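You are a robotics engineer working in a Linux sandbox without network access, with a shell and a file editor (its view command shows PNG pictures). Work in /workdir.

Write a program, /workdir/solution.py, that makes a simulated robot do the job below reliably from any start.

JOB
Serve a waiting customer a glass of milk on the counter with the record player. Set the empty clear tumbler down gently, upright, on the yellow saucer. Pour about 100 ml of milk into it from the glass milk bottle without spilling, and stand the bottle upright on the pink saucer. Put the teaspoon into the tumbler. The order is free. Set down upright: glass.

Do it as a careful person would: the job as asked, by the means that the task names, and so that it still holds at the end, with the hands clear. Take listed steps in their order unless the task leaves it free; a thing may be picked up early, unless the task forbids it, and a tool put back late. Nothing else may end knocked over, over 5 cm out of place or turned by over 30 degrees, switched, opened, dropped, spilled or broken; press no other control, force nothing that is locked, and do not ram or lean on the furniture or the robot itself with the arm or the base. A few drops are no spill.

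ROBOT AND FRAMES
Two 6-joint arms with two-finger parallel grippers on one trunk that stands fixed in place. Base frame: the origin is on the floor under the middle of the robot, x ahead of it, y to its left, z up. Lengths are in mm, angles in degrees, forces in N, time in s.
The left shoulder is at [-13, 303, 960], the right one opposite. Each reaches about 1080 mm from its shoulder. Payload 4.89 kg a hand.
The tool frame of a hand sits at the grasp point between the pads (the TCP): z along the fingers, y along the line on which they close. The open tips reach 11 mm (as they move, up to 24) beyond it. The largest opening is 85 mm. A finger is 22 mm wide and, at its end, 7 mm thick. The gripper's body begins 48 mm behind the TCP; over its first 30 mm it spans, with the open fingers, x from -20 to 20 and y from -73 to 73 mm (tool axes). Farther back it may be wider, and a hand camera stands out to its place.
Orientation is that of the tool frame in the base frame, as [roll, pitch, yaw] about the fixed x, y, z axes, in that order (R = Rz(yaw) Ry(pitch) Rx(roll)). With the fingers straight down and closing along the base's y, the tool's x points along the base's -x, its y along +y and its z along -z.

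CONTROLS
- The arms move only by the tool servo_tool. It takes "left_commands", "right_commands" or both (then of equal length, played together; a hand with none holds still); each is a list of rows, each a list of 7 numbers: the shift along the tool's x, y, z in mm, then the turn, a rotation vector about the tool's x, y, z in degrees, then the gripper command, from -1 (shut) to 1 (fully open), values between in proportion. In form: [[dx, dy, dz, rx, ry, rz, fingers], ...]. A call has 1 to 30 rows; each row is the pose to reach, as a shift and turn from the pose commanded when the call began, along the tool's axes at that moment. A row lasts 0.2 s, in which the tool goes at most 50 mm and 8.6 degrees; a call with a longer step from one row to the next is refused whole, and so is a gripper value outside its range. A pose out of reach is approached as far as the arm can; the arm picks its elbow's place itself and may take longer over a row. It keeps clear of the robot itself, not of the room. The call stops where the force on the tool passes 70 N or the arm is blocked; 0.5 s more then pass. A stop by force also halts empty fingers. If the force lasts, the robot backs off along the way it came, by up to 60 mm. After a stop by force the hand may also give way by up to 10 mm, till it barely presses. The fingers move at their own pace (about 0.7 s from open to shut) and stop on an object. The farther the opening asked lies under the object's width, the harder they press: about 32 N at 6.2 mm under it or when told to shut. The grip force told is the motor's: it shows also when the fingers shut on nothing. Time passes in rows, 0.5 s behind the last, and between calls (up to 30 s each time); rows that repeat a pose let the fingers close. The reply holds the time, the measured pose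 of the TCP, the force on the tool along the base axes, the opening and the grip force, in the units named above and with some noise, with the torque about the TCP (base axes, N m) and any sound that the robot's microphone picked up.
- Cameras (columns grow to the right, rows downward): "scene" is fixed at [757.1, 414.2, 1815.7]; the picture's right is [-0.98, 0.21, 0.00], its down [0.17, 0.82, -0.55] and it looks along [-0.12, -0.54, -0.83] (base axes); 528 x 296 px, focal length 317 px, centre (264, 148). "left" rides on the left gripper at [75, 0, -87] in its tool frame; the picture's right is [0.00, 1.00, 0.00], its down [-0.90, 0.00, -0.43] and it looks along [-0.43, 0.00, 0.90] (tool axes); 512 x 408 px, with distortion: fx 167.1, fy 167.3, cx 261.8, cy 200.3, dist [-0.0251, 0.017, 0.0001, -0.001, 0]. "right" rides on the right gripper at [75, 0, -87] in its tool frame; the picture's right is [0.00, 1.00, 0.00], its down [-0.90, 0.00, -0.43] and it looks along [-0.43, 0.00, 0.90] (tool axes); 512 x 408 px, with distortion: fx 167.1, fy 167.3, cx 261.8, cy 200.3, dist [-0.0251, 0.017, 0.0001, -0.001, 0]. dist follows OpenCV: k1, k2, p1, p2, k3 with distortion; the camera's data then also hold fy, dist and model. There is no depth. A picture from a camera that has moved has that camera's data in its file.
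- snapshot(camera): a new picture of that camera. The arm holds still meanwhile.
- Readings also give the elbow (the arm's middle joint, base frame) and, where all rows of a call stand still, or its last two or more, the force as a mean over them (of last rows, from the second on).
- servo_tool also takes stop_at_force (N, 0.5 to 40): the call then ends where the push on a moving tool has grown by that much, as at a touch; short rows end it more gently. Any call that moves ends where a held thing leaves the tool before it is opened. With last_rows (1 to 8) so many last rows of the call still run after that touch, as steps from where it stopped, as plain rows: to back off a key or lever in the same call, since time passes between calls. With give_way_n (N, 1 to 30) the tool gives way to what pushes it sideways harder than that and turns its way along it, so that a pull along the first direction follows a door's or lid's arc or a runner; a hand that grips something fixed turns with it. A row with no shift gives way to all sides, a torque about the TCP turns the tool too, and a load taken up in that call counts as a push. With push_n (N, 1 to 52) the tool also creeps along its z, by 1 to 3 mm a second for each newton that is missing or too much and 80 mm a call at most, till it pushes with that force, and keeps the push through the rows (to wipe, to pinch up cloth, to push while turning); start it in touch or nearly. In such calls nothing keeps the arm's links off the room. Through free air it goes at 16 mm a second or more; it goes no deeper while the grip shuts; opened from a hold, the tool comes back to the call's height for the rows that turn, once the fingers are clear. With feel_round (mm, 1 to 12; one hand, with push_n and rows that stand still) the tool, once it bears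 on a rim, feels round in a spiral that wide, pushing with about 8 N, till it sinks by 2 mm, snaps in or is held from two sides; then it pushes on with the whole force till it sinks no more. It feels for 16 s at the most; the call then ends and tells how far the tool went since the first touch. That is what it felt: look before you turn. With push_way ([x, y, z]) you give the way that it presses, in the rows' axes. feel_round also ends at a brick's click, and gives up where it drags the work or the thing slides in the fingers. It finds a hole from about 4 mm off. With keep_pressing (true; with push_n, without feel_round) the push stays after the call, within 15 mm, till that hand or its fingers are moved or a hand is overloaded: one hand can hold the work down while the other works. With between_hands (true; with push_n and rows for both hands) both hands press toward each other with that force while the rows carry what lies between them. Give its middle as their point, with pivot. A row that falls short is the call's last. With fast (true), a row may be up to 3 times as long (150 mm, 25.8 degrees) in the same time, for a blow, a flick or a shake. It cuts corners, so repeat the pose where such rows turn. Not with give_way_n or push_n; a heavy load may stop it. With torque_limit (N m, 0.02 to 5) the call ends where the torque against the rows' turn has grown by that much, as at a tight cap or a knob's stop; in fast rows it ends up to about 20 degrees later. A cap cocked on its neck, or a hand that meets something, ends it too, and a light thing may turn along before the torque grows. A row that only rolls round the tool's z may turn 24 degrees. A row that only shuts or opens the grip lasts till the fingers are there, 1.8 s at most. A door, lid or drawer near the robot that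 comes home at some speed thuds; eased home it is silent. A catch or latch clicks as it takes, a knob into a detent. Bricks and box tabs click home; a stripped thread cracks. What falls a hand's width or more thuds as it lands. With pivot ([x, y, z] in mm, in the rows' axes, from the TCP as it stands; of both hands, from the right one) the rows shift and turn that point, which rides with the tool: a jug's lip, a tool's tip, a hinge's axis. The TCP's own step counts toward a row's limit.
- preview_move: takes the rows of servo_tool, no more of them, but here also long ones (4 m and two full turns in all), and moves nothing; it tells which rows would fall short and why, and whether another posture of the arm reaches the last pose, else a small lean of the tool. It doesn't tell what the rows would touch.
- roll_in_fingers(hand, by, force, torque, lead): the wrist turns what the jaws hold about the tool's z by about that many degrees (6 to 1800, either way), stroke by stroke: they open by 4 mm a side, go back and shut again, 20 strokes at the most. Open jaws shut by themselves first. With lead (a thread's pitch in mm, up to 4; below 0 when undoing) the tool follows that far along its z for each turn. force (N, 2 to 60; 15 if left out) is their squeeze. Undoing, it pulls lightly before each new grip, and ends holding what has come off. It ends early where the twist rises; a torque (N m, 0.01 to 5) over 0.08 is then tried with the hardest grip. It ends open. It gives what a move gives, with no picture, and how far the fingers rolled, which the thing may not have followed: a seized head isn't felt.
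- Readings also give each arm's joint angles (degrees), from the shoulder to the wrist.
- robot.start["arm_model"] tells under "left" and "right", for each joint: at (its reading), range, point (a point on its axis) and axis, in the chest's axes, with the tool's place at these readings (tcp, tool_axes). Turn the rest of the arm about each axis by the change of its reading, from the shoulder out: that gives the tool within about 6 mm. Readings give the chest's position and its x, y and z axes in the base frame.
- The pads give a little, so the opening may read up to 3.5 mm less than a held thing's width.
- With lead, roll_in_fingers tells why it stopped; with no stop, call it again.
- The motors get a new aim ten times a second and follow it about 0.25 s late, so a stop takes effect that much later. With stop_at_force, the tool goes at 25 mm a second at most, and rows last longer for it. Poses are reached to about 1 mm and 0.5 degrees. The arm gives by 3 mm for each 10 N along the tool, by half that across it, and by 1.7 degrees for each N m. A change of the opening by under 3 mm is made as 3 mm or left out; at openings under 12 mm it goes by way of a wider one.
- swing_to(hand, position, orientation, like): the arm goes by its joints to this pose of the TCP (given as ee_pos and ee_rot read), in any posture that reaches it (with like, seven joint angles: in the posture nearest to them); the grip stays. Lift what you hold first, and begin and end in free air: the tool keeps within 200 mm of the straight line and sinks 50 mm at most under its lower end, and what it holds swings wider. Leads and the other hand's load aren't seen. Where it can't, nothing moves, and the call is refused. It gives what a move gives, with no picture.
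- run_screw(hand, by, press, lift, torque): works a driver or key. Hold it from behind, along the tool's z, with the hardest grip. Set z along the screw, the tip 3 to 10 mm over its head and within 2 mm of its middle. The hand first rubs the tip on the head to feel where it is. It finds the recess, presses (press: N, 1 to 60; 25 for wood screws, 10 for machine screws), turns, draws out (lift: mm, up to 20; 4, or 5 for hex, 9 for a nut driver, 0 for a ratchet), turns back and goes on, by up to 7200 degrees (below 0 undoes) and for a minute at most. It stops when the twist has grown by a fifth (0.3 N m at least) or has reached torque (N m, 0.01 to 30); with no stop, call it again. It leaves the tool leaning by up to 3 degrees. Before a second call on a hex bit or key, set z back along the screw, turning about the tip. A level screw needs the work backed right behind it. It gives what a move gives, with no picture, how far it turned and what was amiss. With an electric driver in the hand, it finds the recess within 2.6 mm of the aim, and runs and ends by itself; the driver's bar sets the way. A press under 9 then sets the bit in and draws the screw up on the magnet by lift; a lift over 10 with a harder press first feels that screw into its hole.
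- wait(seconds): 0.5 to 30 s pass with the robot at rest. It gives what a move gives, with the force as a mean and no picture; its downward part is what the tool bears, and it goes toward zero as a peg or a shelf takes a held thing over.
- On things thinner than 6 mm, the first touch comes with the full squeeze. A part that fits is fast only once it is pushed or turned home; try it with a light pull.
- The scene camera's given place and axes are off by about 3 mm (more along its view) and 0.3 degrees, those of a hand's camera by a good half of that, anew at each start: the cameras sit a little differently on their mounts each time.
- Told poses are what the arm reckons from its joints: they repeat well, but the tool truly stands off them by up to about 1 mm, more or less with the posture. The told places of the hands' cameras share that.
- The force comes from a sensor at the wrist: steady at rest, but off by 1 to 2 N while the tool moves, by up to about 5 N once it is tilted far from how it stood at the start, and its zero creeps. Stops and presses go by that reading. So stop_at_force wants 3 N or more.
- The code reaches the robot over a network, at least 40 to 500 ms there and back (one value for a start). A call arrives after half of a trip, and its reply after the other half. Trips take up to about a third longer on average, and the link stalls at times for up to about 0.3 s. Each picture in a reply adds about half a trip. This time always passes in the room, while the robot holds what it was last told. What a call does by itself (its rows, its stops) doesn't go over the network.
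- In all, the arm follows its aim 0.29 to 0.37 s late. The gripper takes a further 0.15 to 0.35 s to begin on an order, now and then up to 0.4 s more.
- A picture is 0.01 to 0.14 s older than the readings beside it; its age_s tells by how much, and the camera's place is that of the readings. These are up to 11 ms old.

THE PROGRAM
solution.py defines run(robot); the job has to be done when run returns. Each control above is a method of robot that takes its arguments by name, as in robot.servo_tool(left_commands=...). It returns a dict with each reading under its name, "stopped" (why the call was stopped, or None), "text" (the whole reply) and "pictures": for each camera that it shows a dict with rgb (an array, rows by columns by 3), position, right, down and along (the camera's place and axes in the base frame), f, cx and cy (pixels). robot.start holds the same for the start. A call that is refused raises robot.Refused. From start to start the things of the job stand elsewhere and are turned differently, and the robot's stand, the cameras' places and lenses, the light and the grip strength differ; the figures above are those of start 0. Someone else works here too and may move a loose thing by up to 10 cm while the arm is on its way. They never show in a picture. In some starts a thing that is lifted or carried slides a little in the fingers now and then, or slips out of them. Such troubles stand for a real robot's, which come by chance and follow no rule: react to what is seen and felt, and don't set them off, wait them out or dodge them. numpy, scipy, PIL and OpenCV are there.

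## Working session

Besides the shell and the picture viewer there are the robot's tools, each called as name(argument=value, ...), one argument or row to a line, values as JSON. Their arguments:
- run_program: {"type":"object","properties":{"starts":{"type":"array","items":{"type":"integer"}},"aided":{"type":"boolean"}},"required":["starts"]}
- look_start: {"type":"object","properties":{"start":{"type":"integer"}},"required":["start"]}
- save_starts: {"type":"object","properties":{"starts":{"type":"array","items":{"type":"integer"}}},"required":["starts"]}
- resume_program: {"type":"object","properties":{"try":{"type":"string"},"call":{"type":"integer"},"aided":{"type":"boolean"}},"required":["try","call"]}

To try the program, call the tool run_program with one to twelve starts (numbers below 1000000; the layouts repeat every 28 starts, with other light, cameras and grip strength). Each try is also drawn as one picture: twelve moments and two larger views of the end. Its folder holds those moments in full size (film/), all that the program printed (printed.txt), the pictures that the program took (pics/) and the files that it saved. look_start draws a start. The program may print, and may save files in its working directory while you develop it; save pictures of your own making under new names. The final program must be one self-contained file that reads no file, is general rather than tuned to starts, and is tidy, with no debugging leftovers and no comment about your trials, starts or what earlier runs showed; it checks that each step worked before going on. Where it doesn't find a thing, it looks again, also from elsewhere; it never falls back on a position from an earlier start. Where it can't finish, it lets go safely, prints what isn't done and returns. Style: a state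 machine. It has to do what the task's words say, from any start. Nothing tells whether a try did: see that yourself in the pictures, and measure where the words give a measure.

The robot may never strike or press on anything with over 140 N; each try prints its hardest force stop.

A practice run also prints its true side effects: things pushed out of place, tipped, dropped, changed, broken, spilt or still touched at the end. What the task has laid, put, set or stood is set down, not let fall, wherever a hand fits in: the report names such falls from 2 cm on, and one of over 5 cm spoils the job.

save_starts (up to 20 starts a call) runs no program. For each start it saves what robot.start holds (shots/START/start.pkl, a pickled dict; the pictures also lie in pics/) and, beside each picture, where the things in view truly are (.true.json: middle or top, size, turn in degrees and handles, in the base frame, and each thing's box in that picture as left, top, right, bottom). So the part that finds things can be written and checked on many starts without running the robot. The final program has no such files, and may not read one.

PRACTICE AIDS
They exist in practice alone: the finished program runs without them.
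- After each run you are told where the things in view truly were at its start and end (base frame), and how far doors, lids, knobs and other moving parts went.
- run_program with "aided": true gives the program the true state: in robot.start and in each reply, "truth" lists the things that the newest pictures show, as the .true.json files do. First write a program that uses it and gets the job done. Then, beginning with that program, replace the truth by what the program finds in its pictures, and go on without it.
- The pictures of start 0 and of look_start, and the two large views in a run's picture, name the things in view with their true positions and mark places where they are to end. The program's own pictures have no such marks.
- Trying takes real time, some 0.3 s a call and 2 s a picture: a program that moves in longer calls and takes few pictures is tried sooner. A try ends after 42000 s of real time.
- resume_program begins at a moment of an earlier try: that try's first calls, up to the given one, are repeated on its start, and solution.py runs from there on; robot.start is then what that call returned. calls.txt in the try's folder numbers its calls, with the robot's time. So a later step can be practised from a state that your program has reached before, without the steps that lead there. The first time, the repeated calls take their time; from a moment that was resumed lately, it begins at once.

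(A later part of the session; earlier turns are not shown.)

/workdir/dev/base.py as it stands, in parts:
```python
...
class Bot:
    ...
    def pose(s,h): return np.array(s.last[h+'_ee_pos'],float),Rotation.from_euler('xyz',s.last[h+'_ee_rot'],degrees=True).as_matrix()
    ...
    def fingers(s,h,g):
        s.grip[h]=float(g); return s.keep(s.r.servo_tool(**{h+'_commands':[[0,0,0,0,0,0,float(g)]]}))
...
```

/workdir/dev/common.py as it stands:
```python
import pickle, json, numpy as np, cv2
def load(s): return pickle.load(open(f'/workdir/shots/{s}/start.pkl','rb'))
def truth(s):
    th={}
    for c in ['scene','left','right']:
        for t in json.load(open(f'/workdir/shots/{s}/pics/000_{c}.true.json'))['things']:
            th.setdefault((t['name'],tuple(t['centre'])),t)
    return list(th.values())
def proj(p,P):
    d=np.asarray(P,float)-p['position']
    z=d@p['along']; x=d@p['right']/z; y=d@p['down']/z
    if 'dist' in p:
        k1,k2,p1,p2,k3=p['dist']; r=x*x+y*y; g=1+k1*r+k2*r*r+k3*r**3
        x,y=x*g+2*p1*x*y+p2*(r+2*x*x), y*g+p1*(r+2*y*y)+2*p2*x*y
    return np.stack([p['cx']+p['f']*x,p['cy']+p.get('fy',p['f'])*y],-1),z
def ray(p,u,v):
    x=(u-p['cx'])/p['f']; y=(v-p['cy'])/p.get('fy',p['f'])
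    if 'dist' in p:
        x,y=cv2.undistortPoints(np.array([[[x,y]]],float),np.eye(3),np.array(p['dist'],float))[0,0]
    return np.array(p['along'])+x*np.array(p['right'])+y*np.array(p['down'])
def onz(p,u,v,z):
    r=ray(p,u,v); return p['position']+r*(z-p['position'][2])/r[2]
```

View /workdir/dev/a.png

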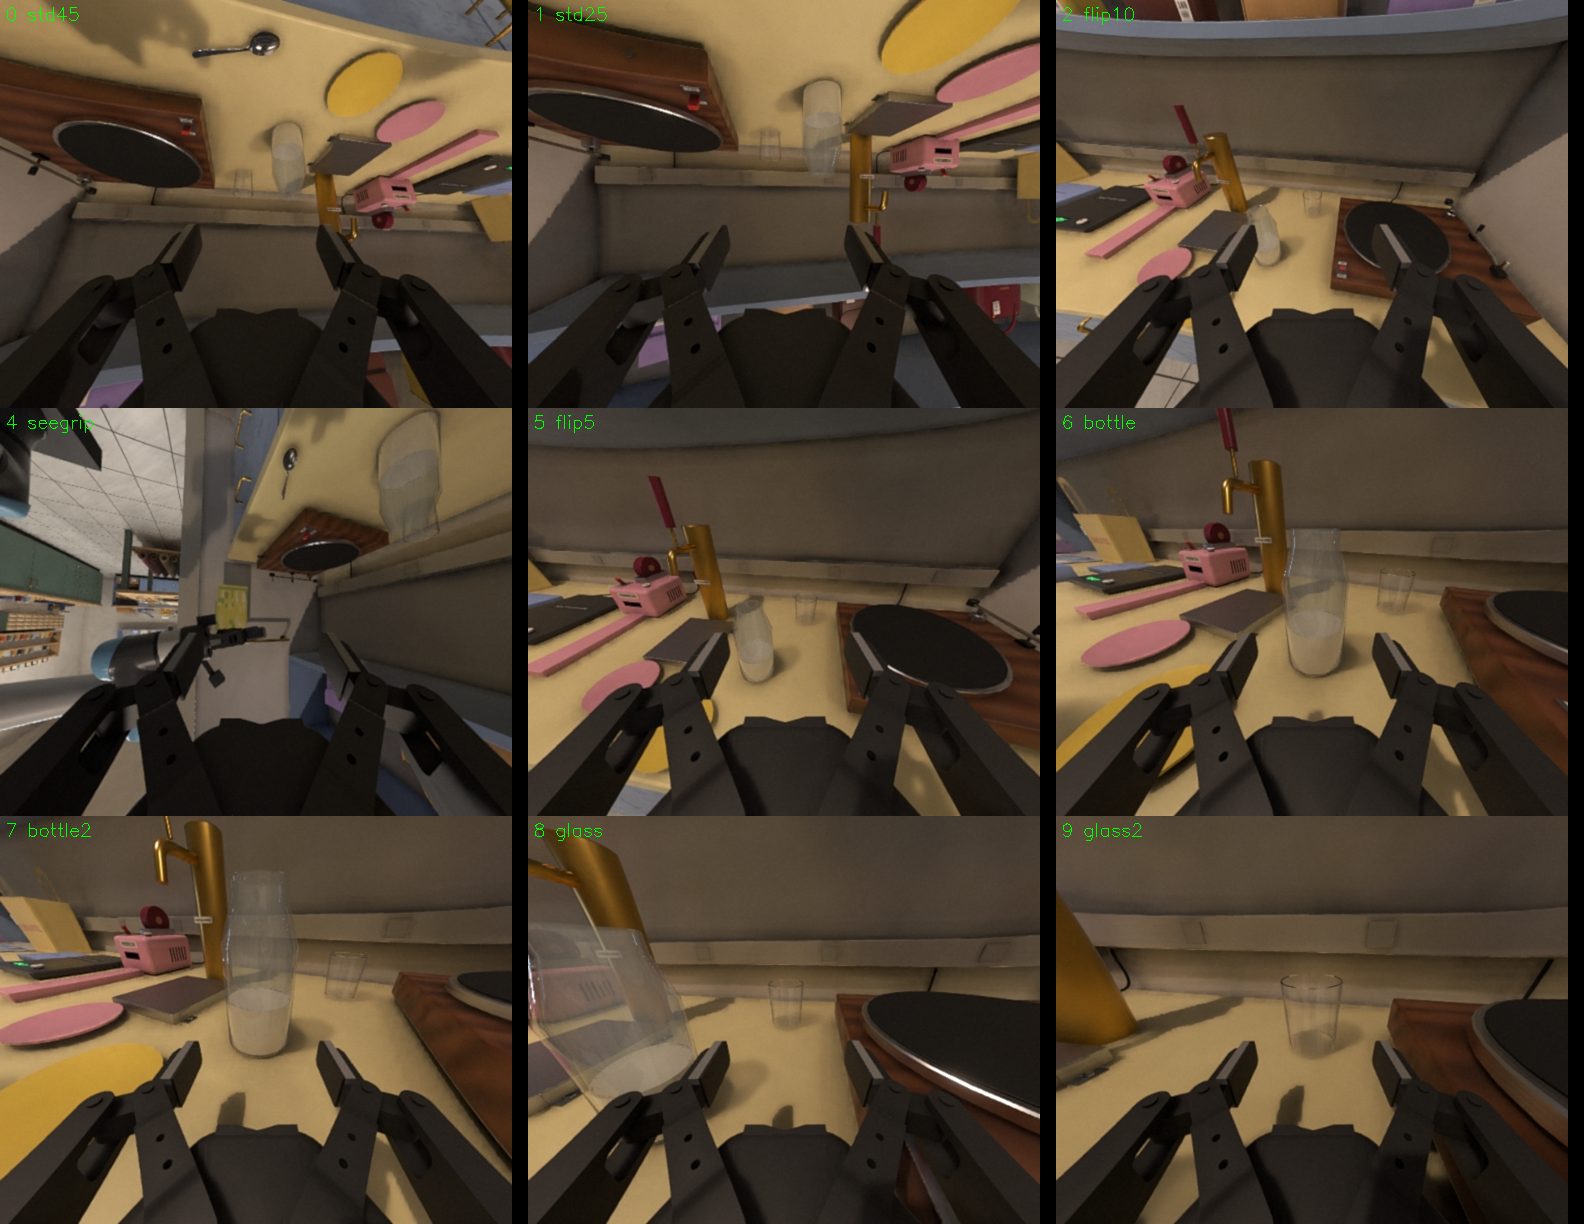

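```bash
cd /workdir/dev; cat > rect.py <<'E'
from common import *
def rectify(p,c,w=60,z0=880,z1=1090,sc=4,side=None):
    c=np.array(c,float); d=c-np.array(p['position'])[:2]; d/=np.linalg.norm(d); t=np.array([d[1],-d[0]]) if side is None else np.array(side)
    a=np.arange(-w,w,1/sc); z=np.arange(z1,z0,-1/sc)
    A,Z=np.meshgrid(a,z); P=np.dstack([c[0]+A*t[0],c[1]+A*t[1],Z])
    uv,_=proj(p,P); uv=(uv-0.5).astype(np.float32)
    im=cv2.remap(p['rgb'][:,:,::-1],uv[...,0],uv[...,1],cv2.INTER_CUBIC)
    im=np.clip(im.astype(float)*1.5,0,255).astype(np.uint8)
    st=10 if sc>2 else 50
    for zz in range(int(np.ceil(z0/st)*st),z1,st):
        y=int((z1-zz)*sc); cv2.line(im,(0,y),(8,y),(0,255,0),1); cv2.putText(im,str(zz-900),(10,y+4),0,0.35,(0,255,0),1)
    for aa in range(-w,w,st):
        x=int((aa+w)*sc); cv2.line(im,(x,0),(x,8 if aa else 20),(0,255,0),1); cv2.line(im,(x,im.shape[0]-8),(x,im.shape[0]),(0,255,0),1)
    return im
E
python3 -c "
from rect import *
log=pickle.load(open('../runs/004_start0/log.pkl','rb'))
P=lambda i:log[i][2]['pictures'][log[i][1]]
print(P(6)['position'],P(7)['position'],P(9)['position'])
cv2.imwrite('a.png',np.hstack([rectify(P(6),(776,-144)),rectify(P(7),(776,-144)),rectify(P(9),(1003,-235))]))
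"
```

```text
[ 599.7 -226.9 1076.6] [ 605.8 -223.5 1037.3] [ 813.2 -272.3 1036.4]
```

View /workdir/dev/a.png

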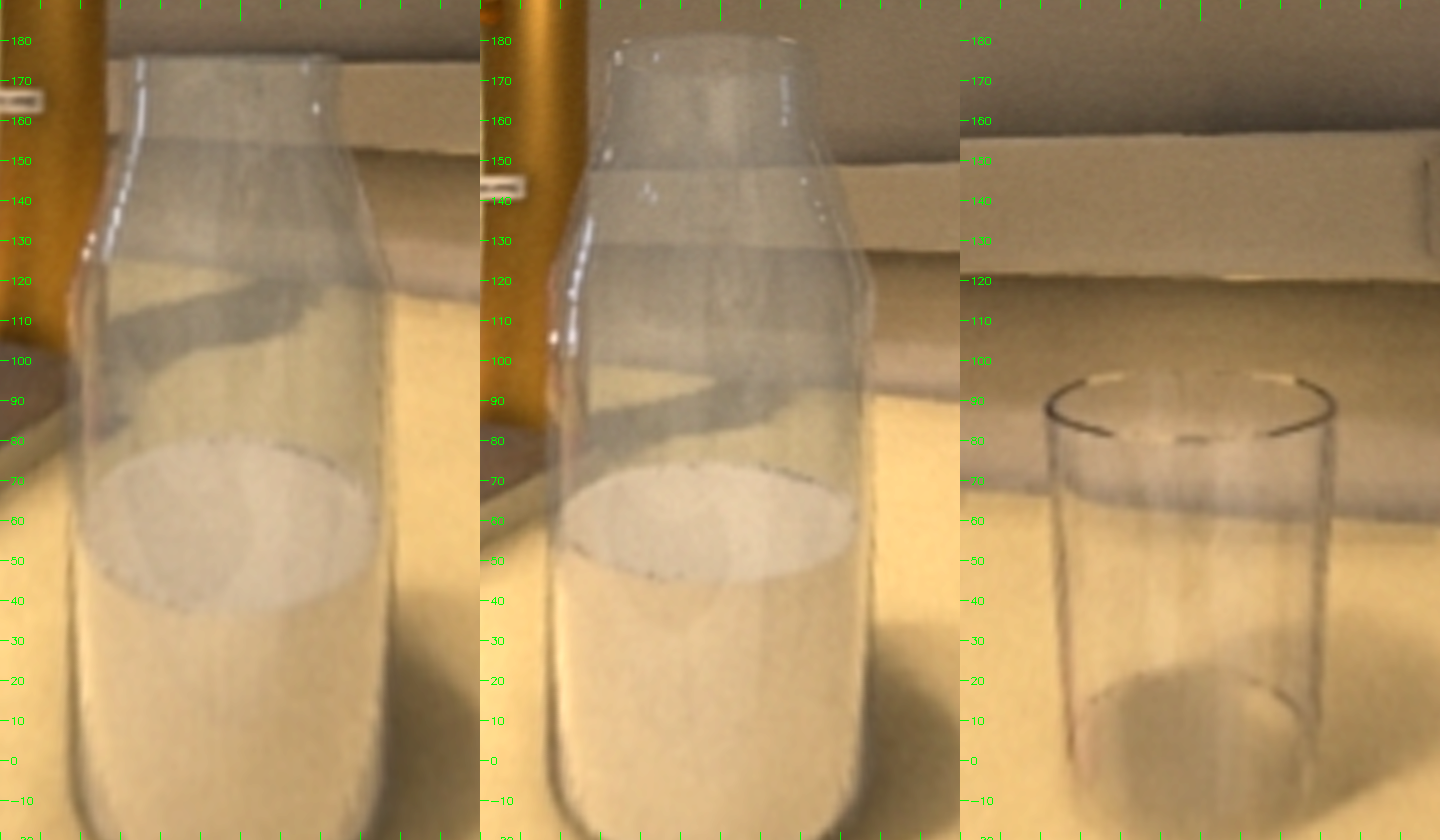

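```bash
cd /workdir/dev; cat > ortho.py <<'E'
from common import *
def plane(p,o,ax,ay,w,h,sc=1.0,gain=1.4,grid=50,lab=(0,1)):
    A,B=np.meshgrid(np.arange(0,w,1/sc),np.arange(0,h,1/sc))
    o,ax,ay=map(lambda v:np.array(v,float),(o,ax,ay))
    uv,z=proj(p,o+A[...,None]*ax+B[...,None]*ay); uv=(uv-.5).astype(np.float32); uv[z<10]=-9
    im=np.clip(cv2.remap(p['rgb'][:,:,::-1],uv[...,0],uv[...,1],cv2.INTER_CUBIC)*gain,0,255).astype(np.uint8)
    for a in range(0,w,grid):
        cv2.putText(im,'%d'%(o+a*ax)[lab[0]],(int(a*sc)+2,10),0,0.3,(0,255,0),1)
        for b in range(0,h,grid): cv2.drawMarker(im,(int(a*sc),int(b*sc)),(0,255,0),cv2.MARKER_CROSS,4)
    for b in range(grid,h,grid): cv2.putText(im,'%d'%(o+b*ay)[lab[1]],(0,int(b*sc)-2),0,0.3,(0,255,0),1)
    return im
E
python3 -c "
from ortho import *
from base import *
log=pickle.load(open('../runs/004_start0/log.pkl','rb'))
P=lambda i:log[i][2]['pictures'][log[i][1]]
S=lambda s:load(s)['pictures']['scene']
a=plane(S(9),(1250,500,900),(0,-1,0),(-1,0,0),1350,750,0.7,lab=(1,0))
b=plane(P(6),(700,70,1400),(1,0,0),(0,0,-1),450,525,1.0,lab=(0,2))
last=log[4][3]; p=np.array(last['right_ee_pos']); R=Rotation.from_euler('xyz',last['right_ee_rot'],degrees=True).as_matrix()
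q=dict(P(4)); q['position']=R.T@(q['position']-p)
for k in ('right','down','along'): q[k]=R.T@q[k]
c=plane(q,(150,0,-340),(0,0,1),(-1,0,0),400,260,1.75,gain=2.2,grid=20,lab=(2,0))
d=plane(S(25),(700,70,1350),(1,0,0),(0,0,-1),695,455,1.0,lab=(0,2))
cv2.imwrite('a.png',np.vstack([np.hstack([a[:525,:945],b]),np.hstack([c[:455,:700],d])]))
"
```

```text
(no output)
```

View /workdir/dev/a.png

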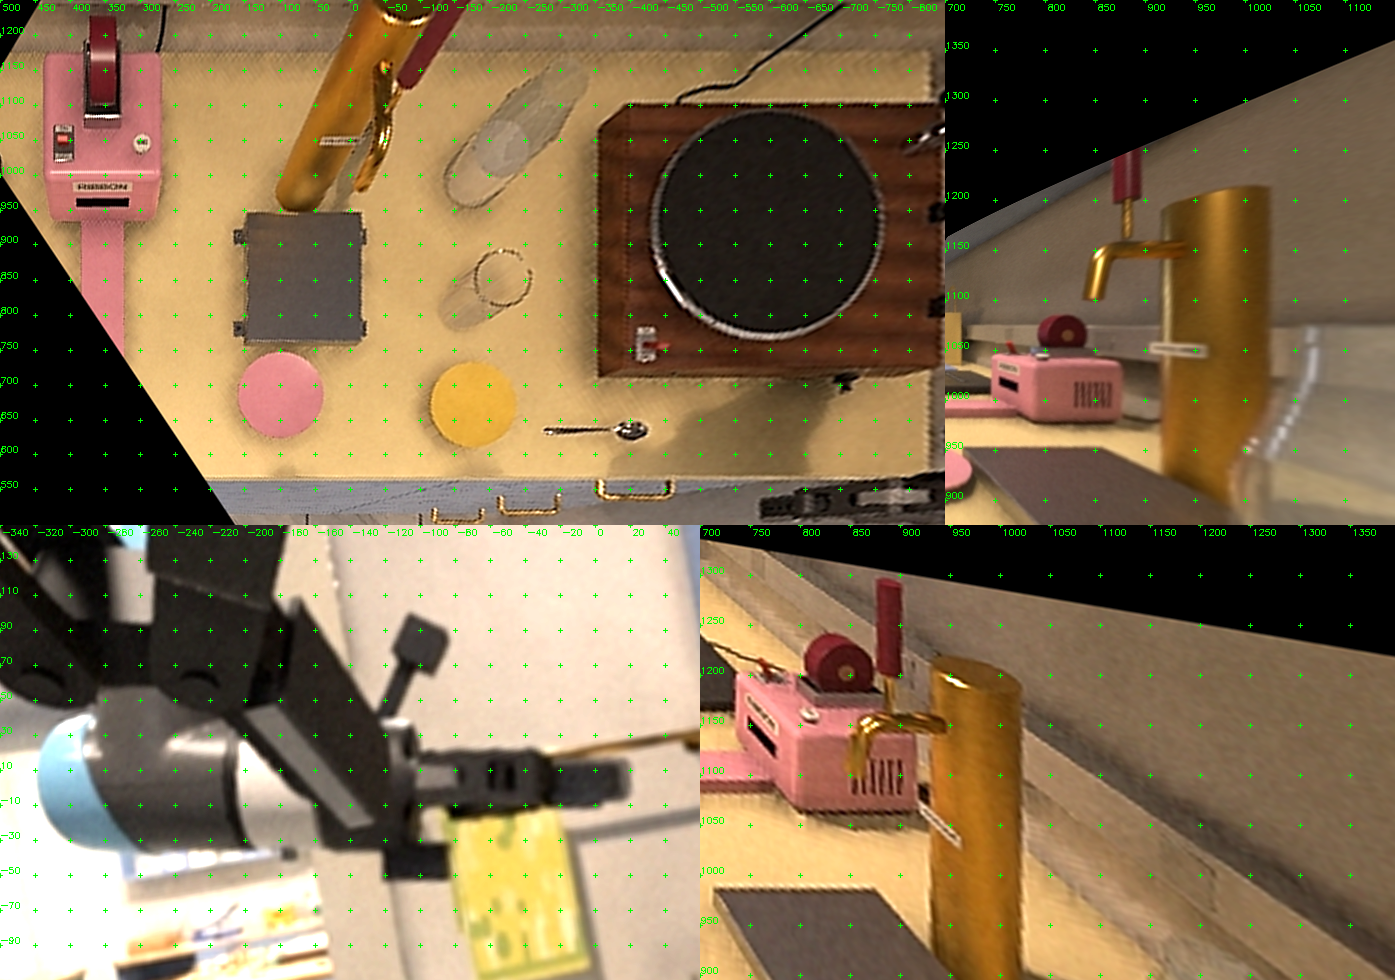

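```bash
mkdir -p /workdir/dev/src; cd /workdir/dev; cat > src/10_core.py <<'E'
"""Serve a glass of milk: tumbler to the yellow saucer, pour, bottle to the pink saucer, spoon in.

Lengths are in mm, angles in degrees, forces in N. The right arm does the work and the
left one lends its camera. The job is a state machine; see Job at the end of the file.
"""
from collections import namedtuple

import cv2
import numpy as np
from scipy.optimize import least_squares, minimize
from scipy.spatial.transform import Rotation

UP = np.array([0.0, 0.0, 1.0])
TOP = 900.0                      # height of the counter top


# ---------------------------------------------------------------- geometry

Pose = namedtuple("Pose", "p R")


def unit(v):
    v = np.asarray(v, float)
    return v / np.linalg.norm(v, axis=-1, keepdims=True)


def turn(axis, degrees):
    return Rotation.from_rotvec(unit(axis) * np.radians(degrees)).as_matrix()


def heading(degrees):
    return turn(UP, degrees)[:, 0]


def bearing(v):
    return float(np.degrees(np.arctan2(v[1], v[0])))


def at(xy, z):
    return np.array([xy[0], xy[1], z], float)


def apart(a, b):
    """Distance seen from above."""
    return float(np.hypot(a[0] - b[0], a[1] - b[1]))


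def aim(yaw, pitch, roll=0.0):
    """Tool axes with the fingers along yaw and pitched down; at roll 0 the camera hangs below."""
    return turn(UP, yaw) @ turn([0, 1, 0], 90 + pitch) @ turn(UP, roll)


def shifted(pose, by):
    return Pose(pose.p + by, pose.R)


def backed(pose, by):
    """The pose drawn back along the fingers."""
    return Pose(pose.p - by * pose.R[:, 2], pose.R)


def between(a, b, step, swing):
    """Poses after a up to b, at most step mm and swing degrees from one another."""
    spin = Rotation.from_matrix(a.R.T @ b.R).as_rotvec()
    count = max(1, np.linalg.norm(b.p - a.p) / step, np.degrees(np.linalg.norm(spin)) / swing)
    shares = np.linspace(0, 1, int(np.ceil(count)) + 1)[1:]
    turns = Rotation.from_rotvec(shares[:, None] * spin).as_matrix()
    return [Pose(a.p + (b.p - a.p) * s, a.R @ R) for s, R in zip(shares, turns)]


def along(stops, step, swing):
    return [pose for a, b in zip(stops, stops[1:]) for pose in between(a, b, step, swing)]


def ring(radius, count):
    angles = np.arange(count) * 2 * np.pi / count
    return radius * np.stack([np.cos(angles), np.sin(angles), np.zeros(count)], -1)


def grid(xs, ys, z):
    x, y = np.meshgrid(xs, ys, indexing="ij")
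    return np.stack([x, y, np.full(x.shape, float(z))], -1)


def chain(start, end, radius, count):
    """Balls (x, y, z, radius) in a row."""
    return np.column_stack([np.linspace(start, end, count), np.full(count, float(radius))])


def carry(balls, p, R):
    """Balls given in a frame, placed at one or many poses of that frame."""
    centres = np.einsum("...ij,kj->...ki", R, balls[:, :3]) + np.asarray(p)[..., None, :]
    radii = np.broadcast_to(balls[:, 3:], centres.shape[:-1] + (1,))
    return np.concatenate([centres, radii], -1)


# ---------------------------------------------------------------- the arms

SHOULDER = {"right": np.array([60.0, -420.0, 960.0]), "left": np.array([60.0, 420.0, 960.0])}
INWARD = {"right": 1.0, "left": -1.0}
UPPER_ARM, FOREARM, WRIST_ASIDE, WRIST_LINK, TOOL = 425.0, 392.2, 133.8, 100.0, 242.1
JOINT_RANGES = np.array([[-168, 168], [-93, 110], [6, 160], [-63, 270], [-168, 168], [-172, 172]])
WRIST_UNDER, WRIST_OVER = 1, -1  # the two postures: which side of a level hand the wrist is on
FULL_OPENING = 85.0


def solve_arm(hand, p, R, posture):
    """Joint angles for tool poses, whether the arm reaches them, and balls around its links."""
    side, base, z = INWARD[hand], SHOULDER[hand], R[..., 2]
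    wrist = p - TOOL * z - base
    pan = np.arctan2(wrist[..., 1], wrist[..., 0]) - np.arcsin(np.clip(
        side * WRIST_ASIDE / np.hypot(wrist[..., 0], wrist[..., 1]), -1, 1))
    out = np.stack([np.cos(pan), np.sin(pan), np.zeros_like(pan)], -1)
    inward = side * np.cross(UP, out)

    def lean(angle):
        return np.sin(angle)[..., None] * out + np.cos(angle)[..., None] * UP

    def dot(a, b):
        return (a * b).sum(-1)

    bend = posture * np.arccos(np.clip(dot(inward, z), -1, 1))
    link_angle = np.arctan2(posture * dot(z, out), posture * z[..., 2]) - np.pi / 2
    link = lean(link_angle)
    knee = wrist - WRIST_LINK * link
    far, high = dot(knee, out), knee[..., 2]
    elbow = np.arccos(np.clip((far ** 2 + high ** 2 - UPPER_ARM ** 2 - FOREARM ** 2)
                              / (2 * UPPER_ARM * FOREARM), -1, 1))
    lift = np.arctan2(far, high) - np.arctan2(FOREARM * np.sin(elbow),
                                              UPPER_ARM + FOREARM * np.cos(elbow))
    roll = side * np.arctan2(dot(np.cross(-link, R[..., 0]), z), dot(-link, R[..., 0]))
    joints = np.degrees(np.stack([side * pan, lift, elbow, lift + elbow - link_angle + np.pi / 2,
                                  bend, roll], -1))
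    joints[..., 3] = (joints[..., 3] + 76) % 360 - 76
    reached = ((joints > JOINT_RANGES[:, 0]) & (joints < JOINT_RANGES[:, 1])).all(-1)
    reached &= np.abs(np.sin(bend)) > 0.35

    upper, lower = UPPER_ARM * lean(lift), FOREARM * lean(lift + elbow)
    parts = [(upper * s + 138 * inward, 60) for s in (0.4, 0.6, 0.8, 1.0)]
    parts += [(upper + s * inward, 64) for s in (0, 70)]
    parts += [(upper + lower * s + 7 * inward, 44) for s in np.linspace(0.15, 1, 9)]
    parts += [(upper + lower + s * inward, 44) for s in (-25, 45, 90)]
    parts += [(knee + s * link, 44) for s in (-30, 10, 55)]
    balls = np.stack([np.concatenate([base + centre, np.full(pan.shape + (1,), float(radius))], -1)
                      for centre, radius in parts], -2)
    return joints, reached, balls


def finger_tips(opening):
    """How far the finger tips reach beyond the TCP."""
    return 24.0 - 13.0 * (opening / FULL_OPENING) ** 2.5


def hand_balls(opening):
    """Balls around the gripper, in the tool frame; the camera's ball comes last."""
    half, tip = opening / 2, finger_tips(opening)
    parts = [chain([0, 0, -282], [0, 0, -128], 42, 6), chain([0, -22, -100], [0, 22, -100], 26, 3),
             chain([0, -22, -68], [0, 22, -68], 20, 3), chain([-42, -8, -105], [-42, 8, -105], 20, 2)]
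    for s in (-1, 1):
        parts += [chain([0, s * 50, -80], [0, s * (half + 16), tip - 62], 17, 3),
                  chain([0, s * (half + 12), tip - 44], [0, s * (half + 11), tip - 34], 12, 2)]
        parts += [chain([x, s * (half + 4), tip - 24], [x, s * (half + 4), tip - 4.5], 5.5, 3)
                  for x in (-6, 6)]
    return np.vstack(parts + [[[55, 0, -116, 12], [83, 0, -104, 23]]])


# ---------------------------------------------------------------- pictures

class View:
    """A picture with its camera, and how far each pixel sees before a known blocker."""

    def __init__(self, picture, blockers):
        self.rgb = np.asarray(picture["rgb"], np.float32)
        self.eye = np.array(picture["position"], float)
        self.axes = np.array([picture["right"], picture["down"], picture["along"]], float)
        self.focal = np.array([picture["f"], picture.get("fy", picture["f"])], float)
        self.centre = np.array([picture["cx"], picture["cy"]], float) - 0.5
        self.dist = np.array(picture.get("dist", np.zeros(5)), float)
        self.free = self.sight(blockers)
        self.cache = {}

    def rays(self, pixels):
        flat = ((np.reshape(pixels, (-1, 1, 2)) - self.centre) / self.focal).astype(float)
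        flat = cv2.undistortPoints(flat, np.eye(3), self.dist)[:, 0]
        return unit(np.column_stack([flat, np.ones(len(flat))]) @ self.axes)

    def sight(self, blockers):
        rows, columns = self.rgb.shape[:2]
        pixels = grid(np.arange(1.5, columns, 4), np.arange(1.5, rows, 4), 0)[..., :2]
        offsets = blockers[:, :3] - self.eye
        ahead = self.rays(pixels) @ offsets.T
        hit = (ahead > 0) & ((offsets ** 2).sum(1) - ahead ** 2 < blockers[:, 3] ** 2)
        free = np.where(hit, ahead, 1e4).min(1).reshape(pixels.shape[:2]).T.astype(np.float32)
        free = cv2.erode(free, np.ones((3, 3)))
        return cv2.resize(free, (columns, rows), interpolation=cv2.INTER_NEAREST)

    def project(self, points):
        local = (points - self.eye) @ self.axes.T
        flat = np.clip(local[..., :2] / np.maximum(local[..., 2:], 1e-3), -3, 3)
        x, y = flat[..., 0], flat[..., 1]
        k1, k2, p1, p2, k3 = self.dist
        r = x * x + y * y
        gain = 1 + r * (k1 + r * (k2 + r * k3))
        bent = np.stack([x * gain + 2 * p1 * x * y + p2 * (r + 2 * x * x),
                         y * gain + 2 * p2 * x * y + p1 * (r + 2 * y * y)], -1)
        return bent * self.focal + self.centre

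    def sees(self, points, pixels=None):
        pixels = self.project(points) if pixels is None else pixels
        return np.linalg.norm(points - self.eye, axis=-1) < sample(self.free, pixels, cv2.INTER_NEAREST)

    def read(self, image, points):
        """The image's values where the points appear, and which of them are in plain sight."""
        pixels = self.project(points)
        return sample(image, pixels), self.sees(points, pixels)


def sample(image, pixels, way=cv2.INTER_LINEAR):
    flat = np.reshape(pixels, (-1, 2)).astype(np.float32)
    padded = np.pad(flat, ((0, -len(flat) % 1024), (0, 0))).reshape(-1, 1024, 2)
    values = cv2.remap(image, padded, None, way).reshape((-1,) + image.shape[2:])
    return values[:len(flat)].reshape(np.shape(pixels)[:-1] + image.shape[2:])


def blur(image, sigma):
    return cv2.GaussianBlur(image, (0, 0), sigma)


# ---------------------------------------------------------------- the counter

# The counter's own frame: x from its front edge to the wall, y to the left of the tap's middle.
DEPTH, RIGHT_END = 615.0, -905.0
PLAYER = [140, 490, -830, -410, TOP, 961]            # boxes: from and to in x, y and z
TRAY = [195, 375, -80, 80, TOP, 921]
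FIXED_BOXES = np.array([
    PLAYER,
    [145, 182, -450, -420, TOP, 990],                # power switch
    [115, 490, -830, -705, TOP, 1035],               # tone arm and speed dial
    [190, 378, -95, 95, TOP, 923],                   # drip tray with its feet
    [272, 415, -12, 12, 1095, 1168],                 # spout
    [350, DEPTH, 185, 350, TOP, 1080],               # ribbon machine
    [80, DEPTH, 225, 2000, TOP, 965],                # its table, and the things beyond
    [DEPTH - 25, 2000, -2000, 2000, 0, 3000],        # back wall with its rail
    [-150, 2000, -2000, RIGHT_END + 90, 1030, 1400],  # towel rail
    [-250, 2000, -2000, RIGHT_END, 0, 3000],         # side wall
    [335, 2000, -2000, 2000, 1355, 3000],            # shelf
], float)
FIXED_POSTS = np.array([                             # upright cylinders: x, y, radius, from and to in z
    [320, -580, 152, TOP, 977],                      # platter
    [415, 0, 38, TOP, 1202],                         # tap
    [325, 0, 16, 1150, 1300],                        # its handle
], float)
SLAB = np.array([[0, DEPTH, RIGHT_END, 2000, 0, TOP]], float)


def within(points, box, margin=0.0):
    x, y = points[..., 0], points[..., 1]
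    return ((x > box[0] - margin) & (x < box[1] + margin)
            & (y > box[2] - margin) & (y < box[3] + margin))


def box_gaps(balls, boxes):
    middles, halves = (boxes[:, ::2] + boxes[:, 1::2]) / 2, (boxes[:, 1::2] - boxes[:, ::2]) / 2
    over = np.abs(balls[..., None, :3] - middles) - halves
    gaps = np.linalg.norm(np.maximum(over, 0), axis=-1) + np.minimum(over.max(-1), 0)
    return gaps.min(-1) - balls[..., 3]


def post_gaps(balls, posts):
    aside = np.linalg.norm(balls[..., None, :2] - posts[:, :2], axis=-1) - posts[:, 2]
    over = np.maximum(balls[..., None, 2] - posts[:, 4], posts[:, 3] - balls[..., None, 2])
    gaps = np.hypot(np.maximum(aside, 0), np.maximum(over, 0)) + np.minimum(np.maximum(aside, over), 0)
    return gaps.min(-1) - balls[..., 3]


class Counter:
    """Where the counter stands in the base frame."""

    def __init__(self, x, y, yaw):
        self.origin, self.yaw, self.R = np.array([x, y, 0.0]), yaw, turn(UP, yaw)

    def to_base(self, points):
        return np.asarray(points, float) @ self.R.T + self.origin

    def to_own(self, points):
        return (np.asarray(points, float) - self.origin) @ self.R

    def gaps(self, balls):
        """Room between each ball and the furniture."""
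        own = np.concatenate([self.to_own(balls[..., :3]), balls[..., 3:]], -1)
        return np.minimum(box_gaps(own, np.vstack([FIXED_BOXES, SLAB])), post_gaps(own, FIXED_POSTS))

    def bare(self, points, margin):
        """Which points lie over free counter top, a margin from all that is fixed on it."""
        own = self.to_own(points)
        balls = np.concatenate([own[..., :2], np.broadcast_to([TOP + 5, 0], own[..., :2].shape)], -1)
        room = np.minimum(box_gaps(balls, FIXED_BOXES), post_gaps(balls, FIXED_POSTS))
        return (room > margin) & (own[..., 0] > margin)

    def blockers(self):
        """Balls that stand for the tap in pictures."""
        return carry(np.vstack([chain([415, 0, 930], [415, 0, 1175], 42, 9),
                                chain([325, 0, 1160], [325, 0, 1290], 15, 8),
                                chain([285, 0, 1105], [290, 0, 1150], 14, 3),
                                chain([300, 0, 1152], [380, 0, 1152], 14, 5)]), self.origin, self.R)


def yellowness(view):
    """+1 where the picture has the counter's yellow, -1 where it has not."""
    if "yellowness" not in view.cache:
        red, green, blue = cv2.split(blur(view.rgb, 0.7))
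        tint = (green - blue) / (red + green + blue + 60)
        view.cache["yellowness"] = np.clip((tint - 0.085) / 0.03, -1, 1)
    return view.cache["yellowness"]


def counter_pattern(step):
    """Levels of points on and about the counter, each with +1 (yellow), -1 (not so) or 0."""
    xs, ys = np.arange(-80 + step / 2, 540, step), np.arange(-800 + step / 2, 200, step)
    flat = grid(xs, ys, TOP)
    front = within(flat, [0, 80, -800, 200]) * 1.0 - within(flat, [-80, 0, -800, 200])
    beside = within(flat, [80, 540, -370, -80]) * 0.5 + within(flat, [195, 375, 80, 160]) * 0.5
    return [(flat, front + beside), (grid(xs, ys, TRAY[5]), within(flat, TRAY) * -1.5),
            (grid(xs, ys, PLAYER[5]), within(flat, PLAYER) * -0.5)]


def find_counter(views):
    """The counter's place, from its front edge, the record player and the drip tray; or None."""
    def seen(points):
        readings = [view.read(yellowness(view), points) for view in views]
        total = sum(np.where(visible, value, 0) for value, visible in readings)
        return (total / np.maximum(sum(visible for _, visible in readings), 1)).astype(np.float32)

    step, best = 20.0, (-np.inf,)
    pattern = counter_pattern(step)
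    xs, ys = np.arange(200, 1500, step), np.arange(-1500, 1000, step)
    for yaw in np.arange(-90, 90.1, 3):
        R = turn(UP, yaw)
        fit = sum(cv2.matchTemplate(seen(grid(xs, ys, points[0, 0, 2]) @ R.T),
                                    weights.astype(np.float32), cv2.TM_CCORR)
                  for points, weights in pattern)
        i, j = np.unravel_index(fit.argmax(), fit.shape)
        origin = R @ at([xs[i], ys[j]] - pattern[0][0][0, 0, :2], 0)
        best = max(best, (fit[i, j], origin[0], origin[1], yaw))
    if best[0] < 0.55 * sum(np.abs(weights).sum() for _, weights in pattern):
        return None

    points, weights = counter_outline()

    def misfit(place):
        return -seen(Counter(place[0], place[1], place[2] / 8).to_base(points)) @ weights

    start = np.array(best[1:]) * [1, 1, 8]
    place = minimize(misfit, start, method="Nelder-Mead", options={
        "initial_simplex": np.vstack([start, start + 12 * np.eye(3)]), "xatol": 0.3, "fatol": 0.3}).x
    return Counter(place[0], place[1], place[2] / 8)


def counter_outline():
    """Points just to both sides of the edges where the counter's yellow ends, with their signs."""
    edges = [([0, -800, TOP], [0, 400, TOP], [1, 0, 0], 60),
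             ([PLAYER[0], -780, TOP], [PLAYER[0], PLAYER[3] - 20, TOP], [-1, 0, 0], 10),
             ([TRAY[0], -60, TOP + 10], [TRAY[0], 60, TOP + 10], [-1, 0, 0], 10),
             ([PLAYER[0] + 20, PLAYER[3], TOP], [PLAYER[1] - 20, PLAYER[3], TOP], [0, 1, 0], 20),
             ([220, TRAY[2], TOP + 10], [350, TRAY[2], TOP + 10], [0, -1, 0], 15),
             ([220, TRAY[3], TOP + 10], [350, TRAY[3], TOP + 10], [0, 1, 0], 15)]
    offsets = np.arange(-22.5, 23, 3)
    points = [np.linspace(a, b, count)[:, None] + offsets[:, None] * outward
              for a, b, outward, count in edges]
    points = np.concatenate(points)
    return points.reshape(-1, 3), np.tile(np.sign(offsets) * (1 - np.abs(offsets) / 30), len(points))
E
cat > t_counter.py <<'E'
from common import *
import time
exec(open('src/10_core.py').read())
def robot_balls(d,cam):
    out=[]
    for h in ('left','right'):
        p=np.array(d[h+'_ee_pos'],float); R=Rotation.from_euler('xyz',d[h+'_ee_rot'],degrees=True).as_matrix()
        hb=carry(hand_balls(d[h+'_grip_width']),p,R)
        out+=[hb[:-2] if h==cam else hb, solve_arm(h,p,R,np.sign(d[h+'_joint angles'][5]))[2]]
    return np.vstack(out)
if __name__=='__main__':
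  for s in range(40):
    d=load(s); t=time.time()
    vs=[View(p,robot_balls(d,c)) for c,p in d['pictures'].items()]
    c=find_counter(vs)
    L=d['pictures']['right']
    print(s,None if c is None else (c.origin[:2].round(),round(c.yaw,1)),'%.1fs'%(time.time()-t), (L['f'],L['cx'],L['cy']) if s<6 else '',end=' | ' if s%2==0 else '\n')
    if s==0:
        cv2.imwrite('a.png',np.hstack([np.where(v.free[...,None]<1e3,v.rgb[...,::-1]*0.5+[120,0,0],v.rgb[...,::-1])[-296:] for v in vs]))
E
python3 t_counter.py
```

```text
0 (array([557.,  67.]), np.float64(0.3)) 0.5s (167.1, 261.8, 200.3) | 1 None 0.4s (167.1, 261.8, 200.3)
2 (array([604.,  71.]), np.float64(-0.3)) 0.4s (167.1, 261.8, 200.3) | 3 (array([558.,  15.]), np.float64(0.2)) 0.4s (167.1, 261.8, 200.3)
4 (array([604.,  60.]), np.float64(0.4)) 0.4s (167.1, 261.8, 200.3) | 5 (array([556.,  74.]), np.float64(-0.3)) 0.4s (167.1, 261.8, 200.3)
6 (array([556., 114.]), np.float64(-0.0)) 0.4s  | 7 (array([554.,  72.]), np.float64(0.0)) 0.4s 
8 (array([557.,  60.]), np.float64(0.2)) 0.4s  | 9 (array([558.,  66.]), np.float64(0.3)) 0.4s 
10 (array([555.,  62.]), np.float64(0.1)) 0.4s  | 11 (array([558., 133.]), np.float64(0.0)) 0.4s 
12 (array([605.,  24.]), np.float64(-0.0)) 0.4s  | 13 (array([556.,  66.]), np.float64(0.1)) 0.4s 
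14 (array([558.,  82.]), np.float64(-0.2)) 0.4s  | 15 (array([557.,  68.]), np.float64(0.3)) 0.4s 
16 (array([557.,  14.]), np.float64(0.4)) 0.4s  | 17 (array([557.,  81.]), np.float64(-0.0)) 0.4s 
18 (array([557.,  65.]), np.float64(0.0)) 0.4s  | 19 (array([604.,  78.]), np.float64(-0.1)) 0.4s 
20 (array([ 660., -136.]), np.float64(-44.5)) 0.4s  | 21 (array([557.,  13.]), np.float64(0.4)) 0.4s 
22 (array([554.,  16.]), np.float64(0.3)) 0.4s  | 23 None 0.4s 
24 (array([559.,  13.]), np.float64(0.3)) 0.4s  | 25 (array([558.,  78.]), np.float64(-0.4)) 0.4s 
26 (array([603.,  21.]), np.float64(0.1)) 0.4s  | 27 None 0.3s 
28 (array([559.,  80.]), np.float64(-0.0)) 0.4s  | 29 (array([559.,  72.]), np.float64(0.1)) 0.4s 
30 (array([604.,  62.]), np.float64(0.5)) 0.4s  | 31 (array([558.,  22.]), np.float64(0.1)) 0.4s 
32 (array([604.,  73.]), np.float64(0.1)) 0.4s  | 33 (array([557.,  62.]), np.float64(0.6)) 0.4s 
34 (array([554., 121.]), np.float64(-0.1)) 0.4s  | 35 (array([558.,  63.]), np.float64(0.4)) 0.4s 
36 (array([559.,  58.]), np.float64(-0.1)) 0.4s  | 37 (array([557.,  67.]), np.float64(0.1)) 0.4s 
38 None 0.3s  | 39 None 0.4s [ WARN:0@0.814] global loadsave.cpp:1063 imwrite_ Unsupported depth image for selected encoder is fallbacked to CV_8U.
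```

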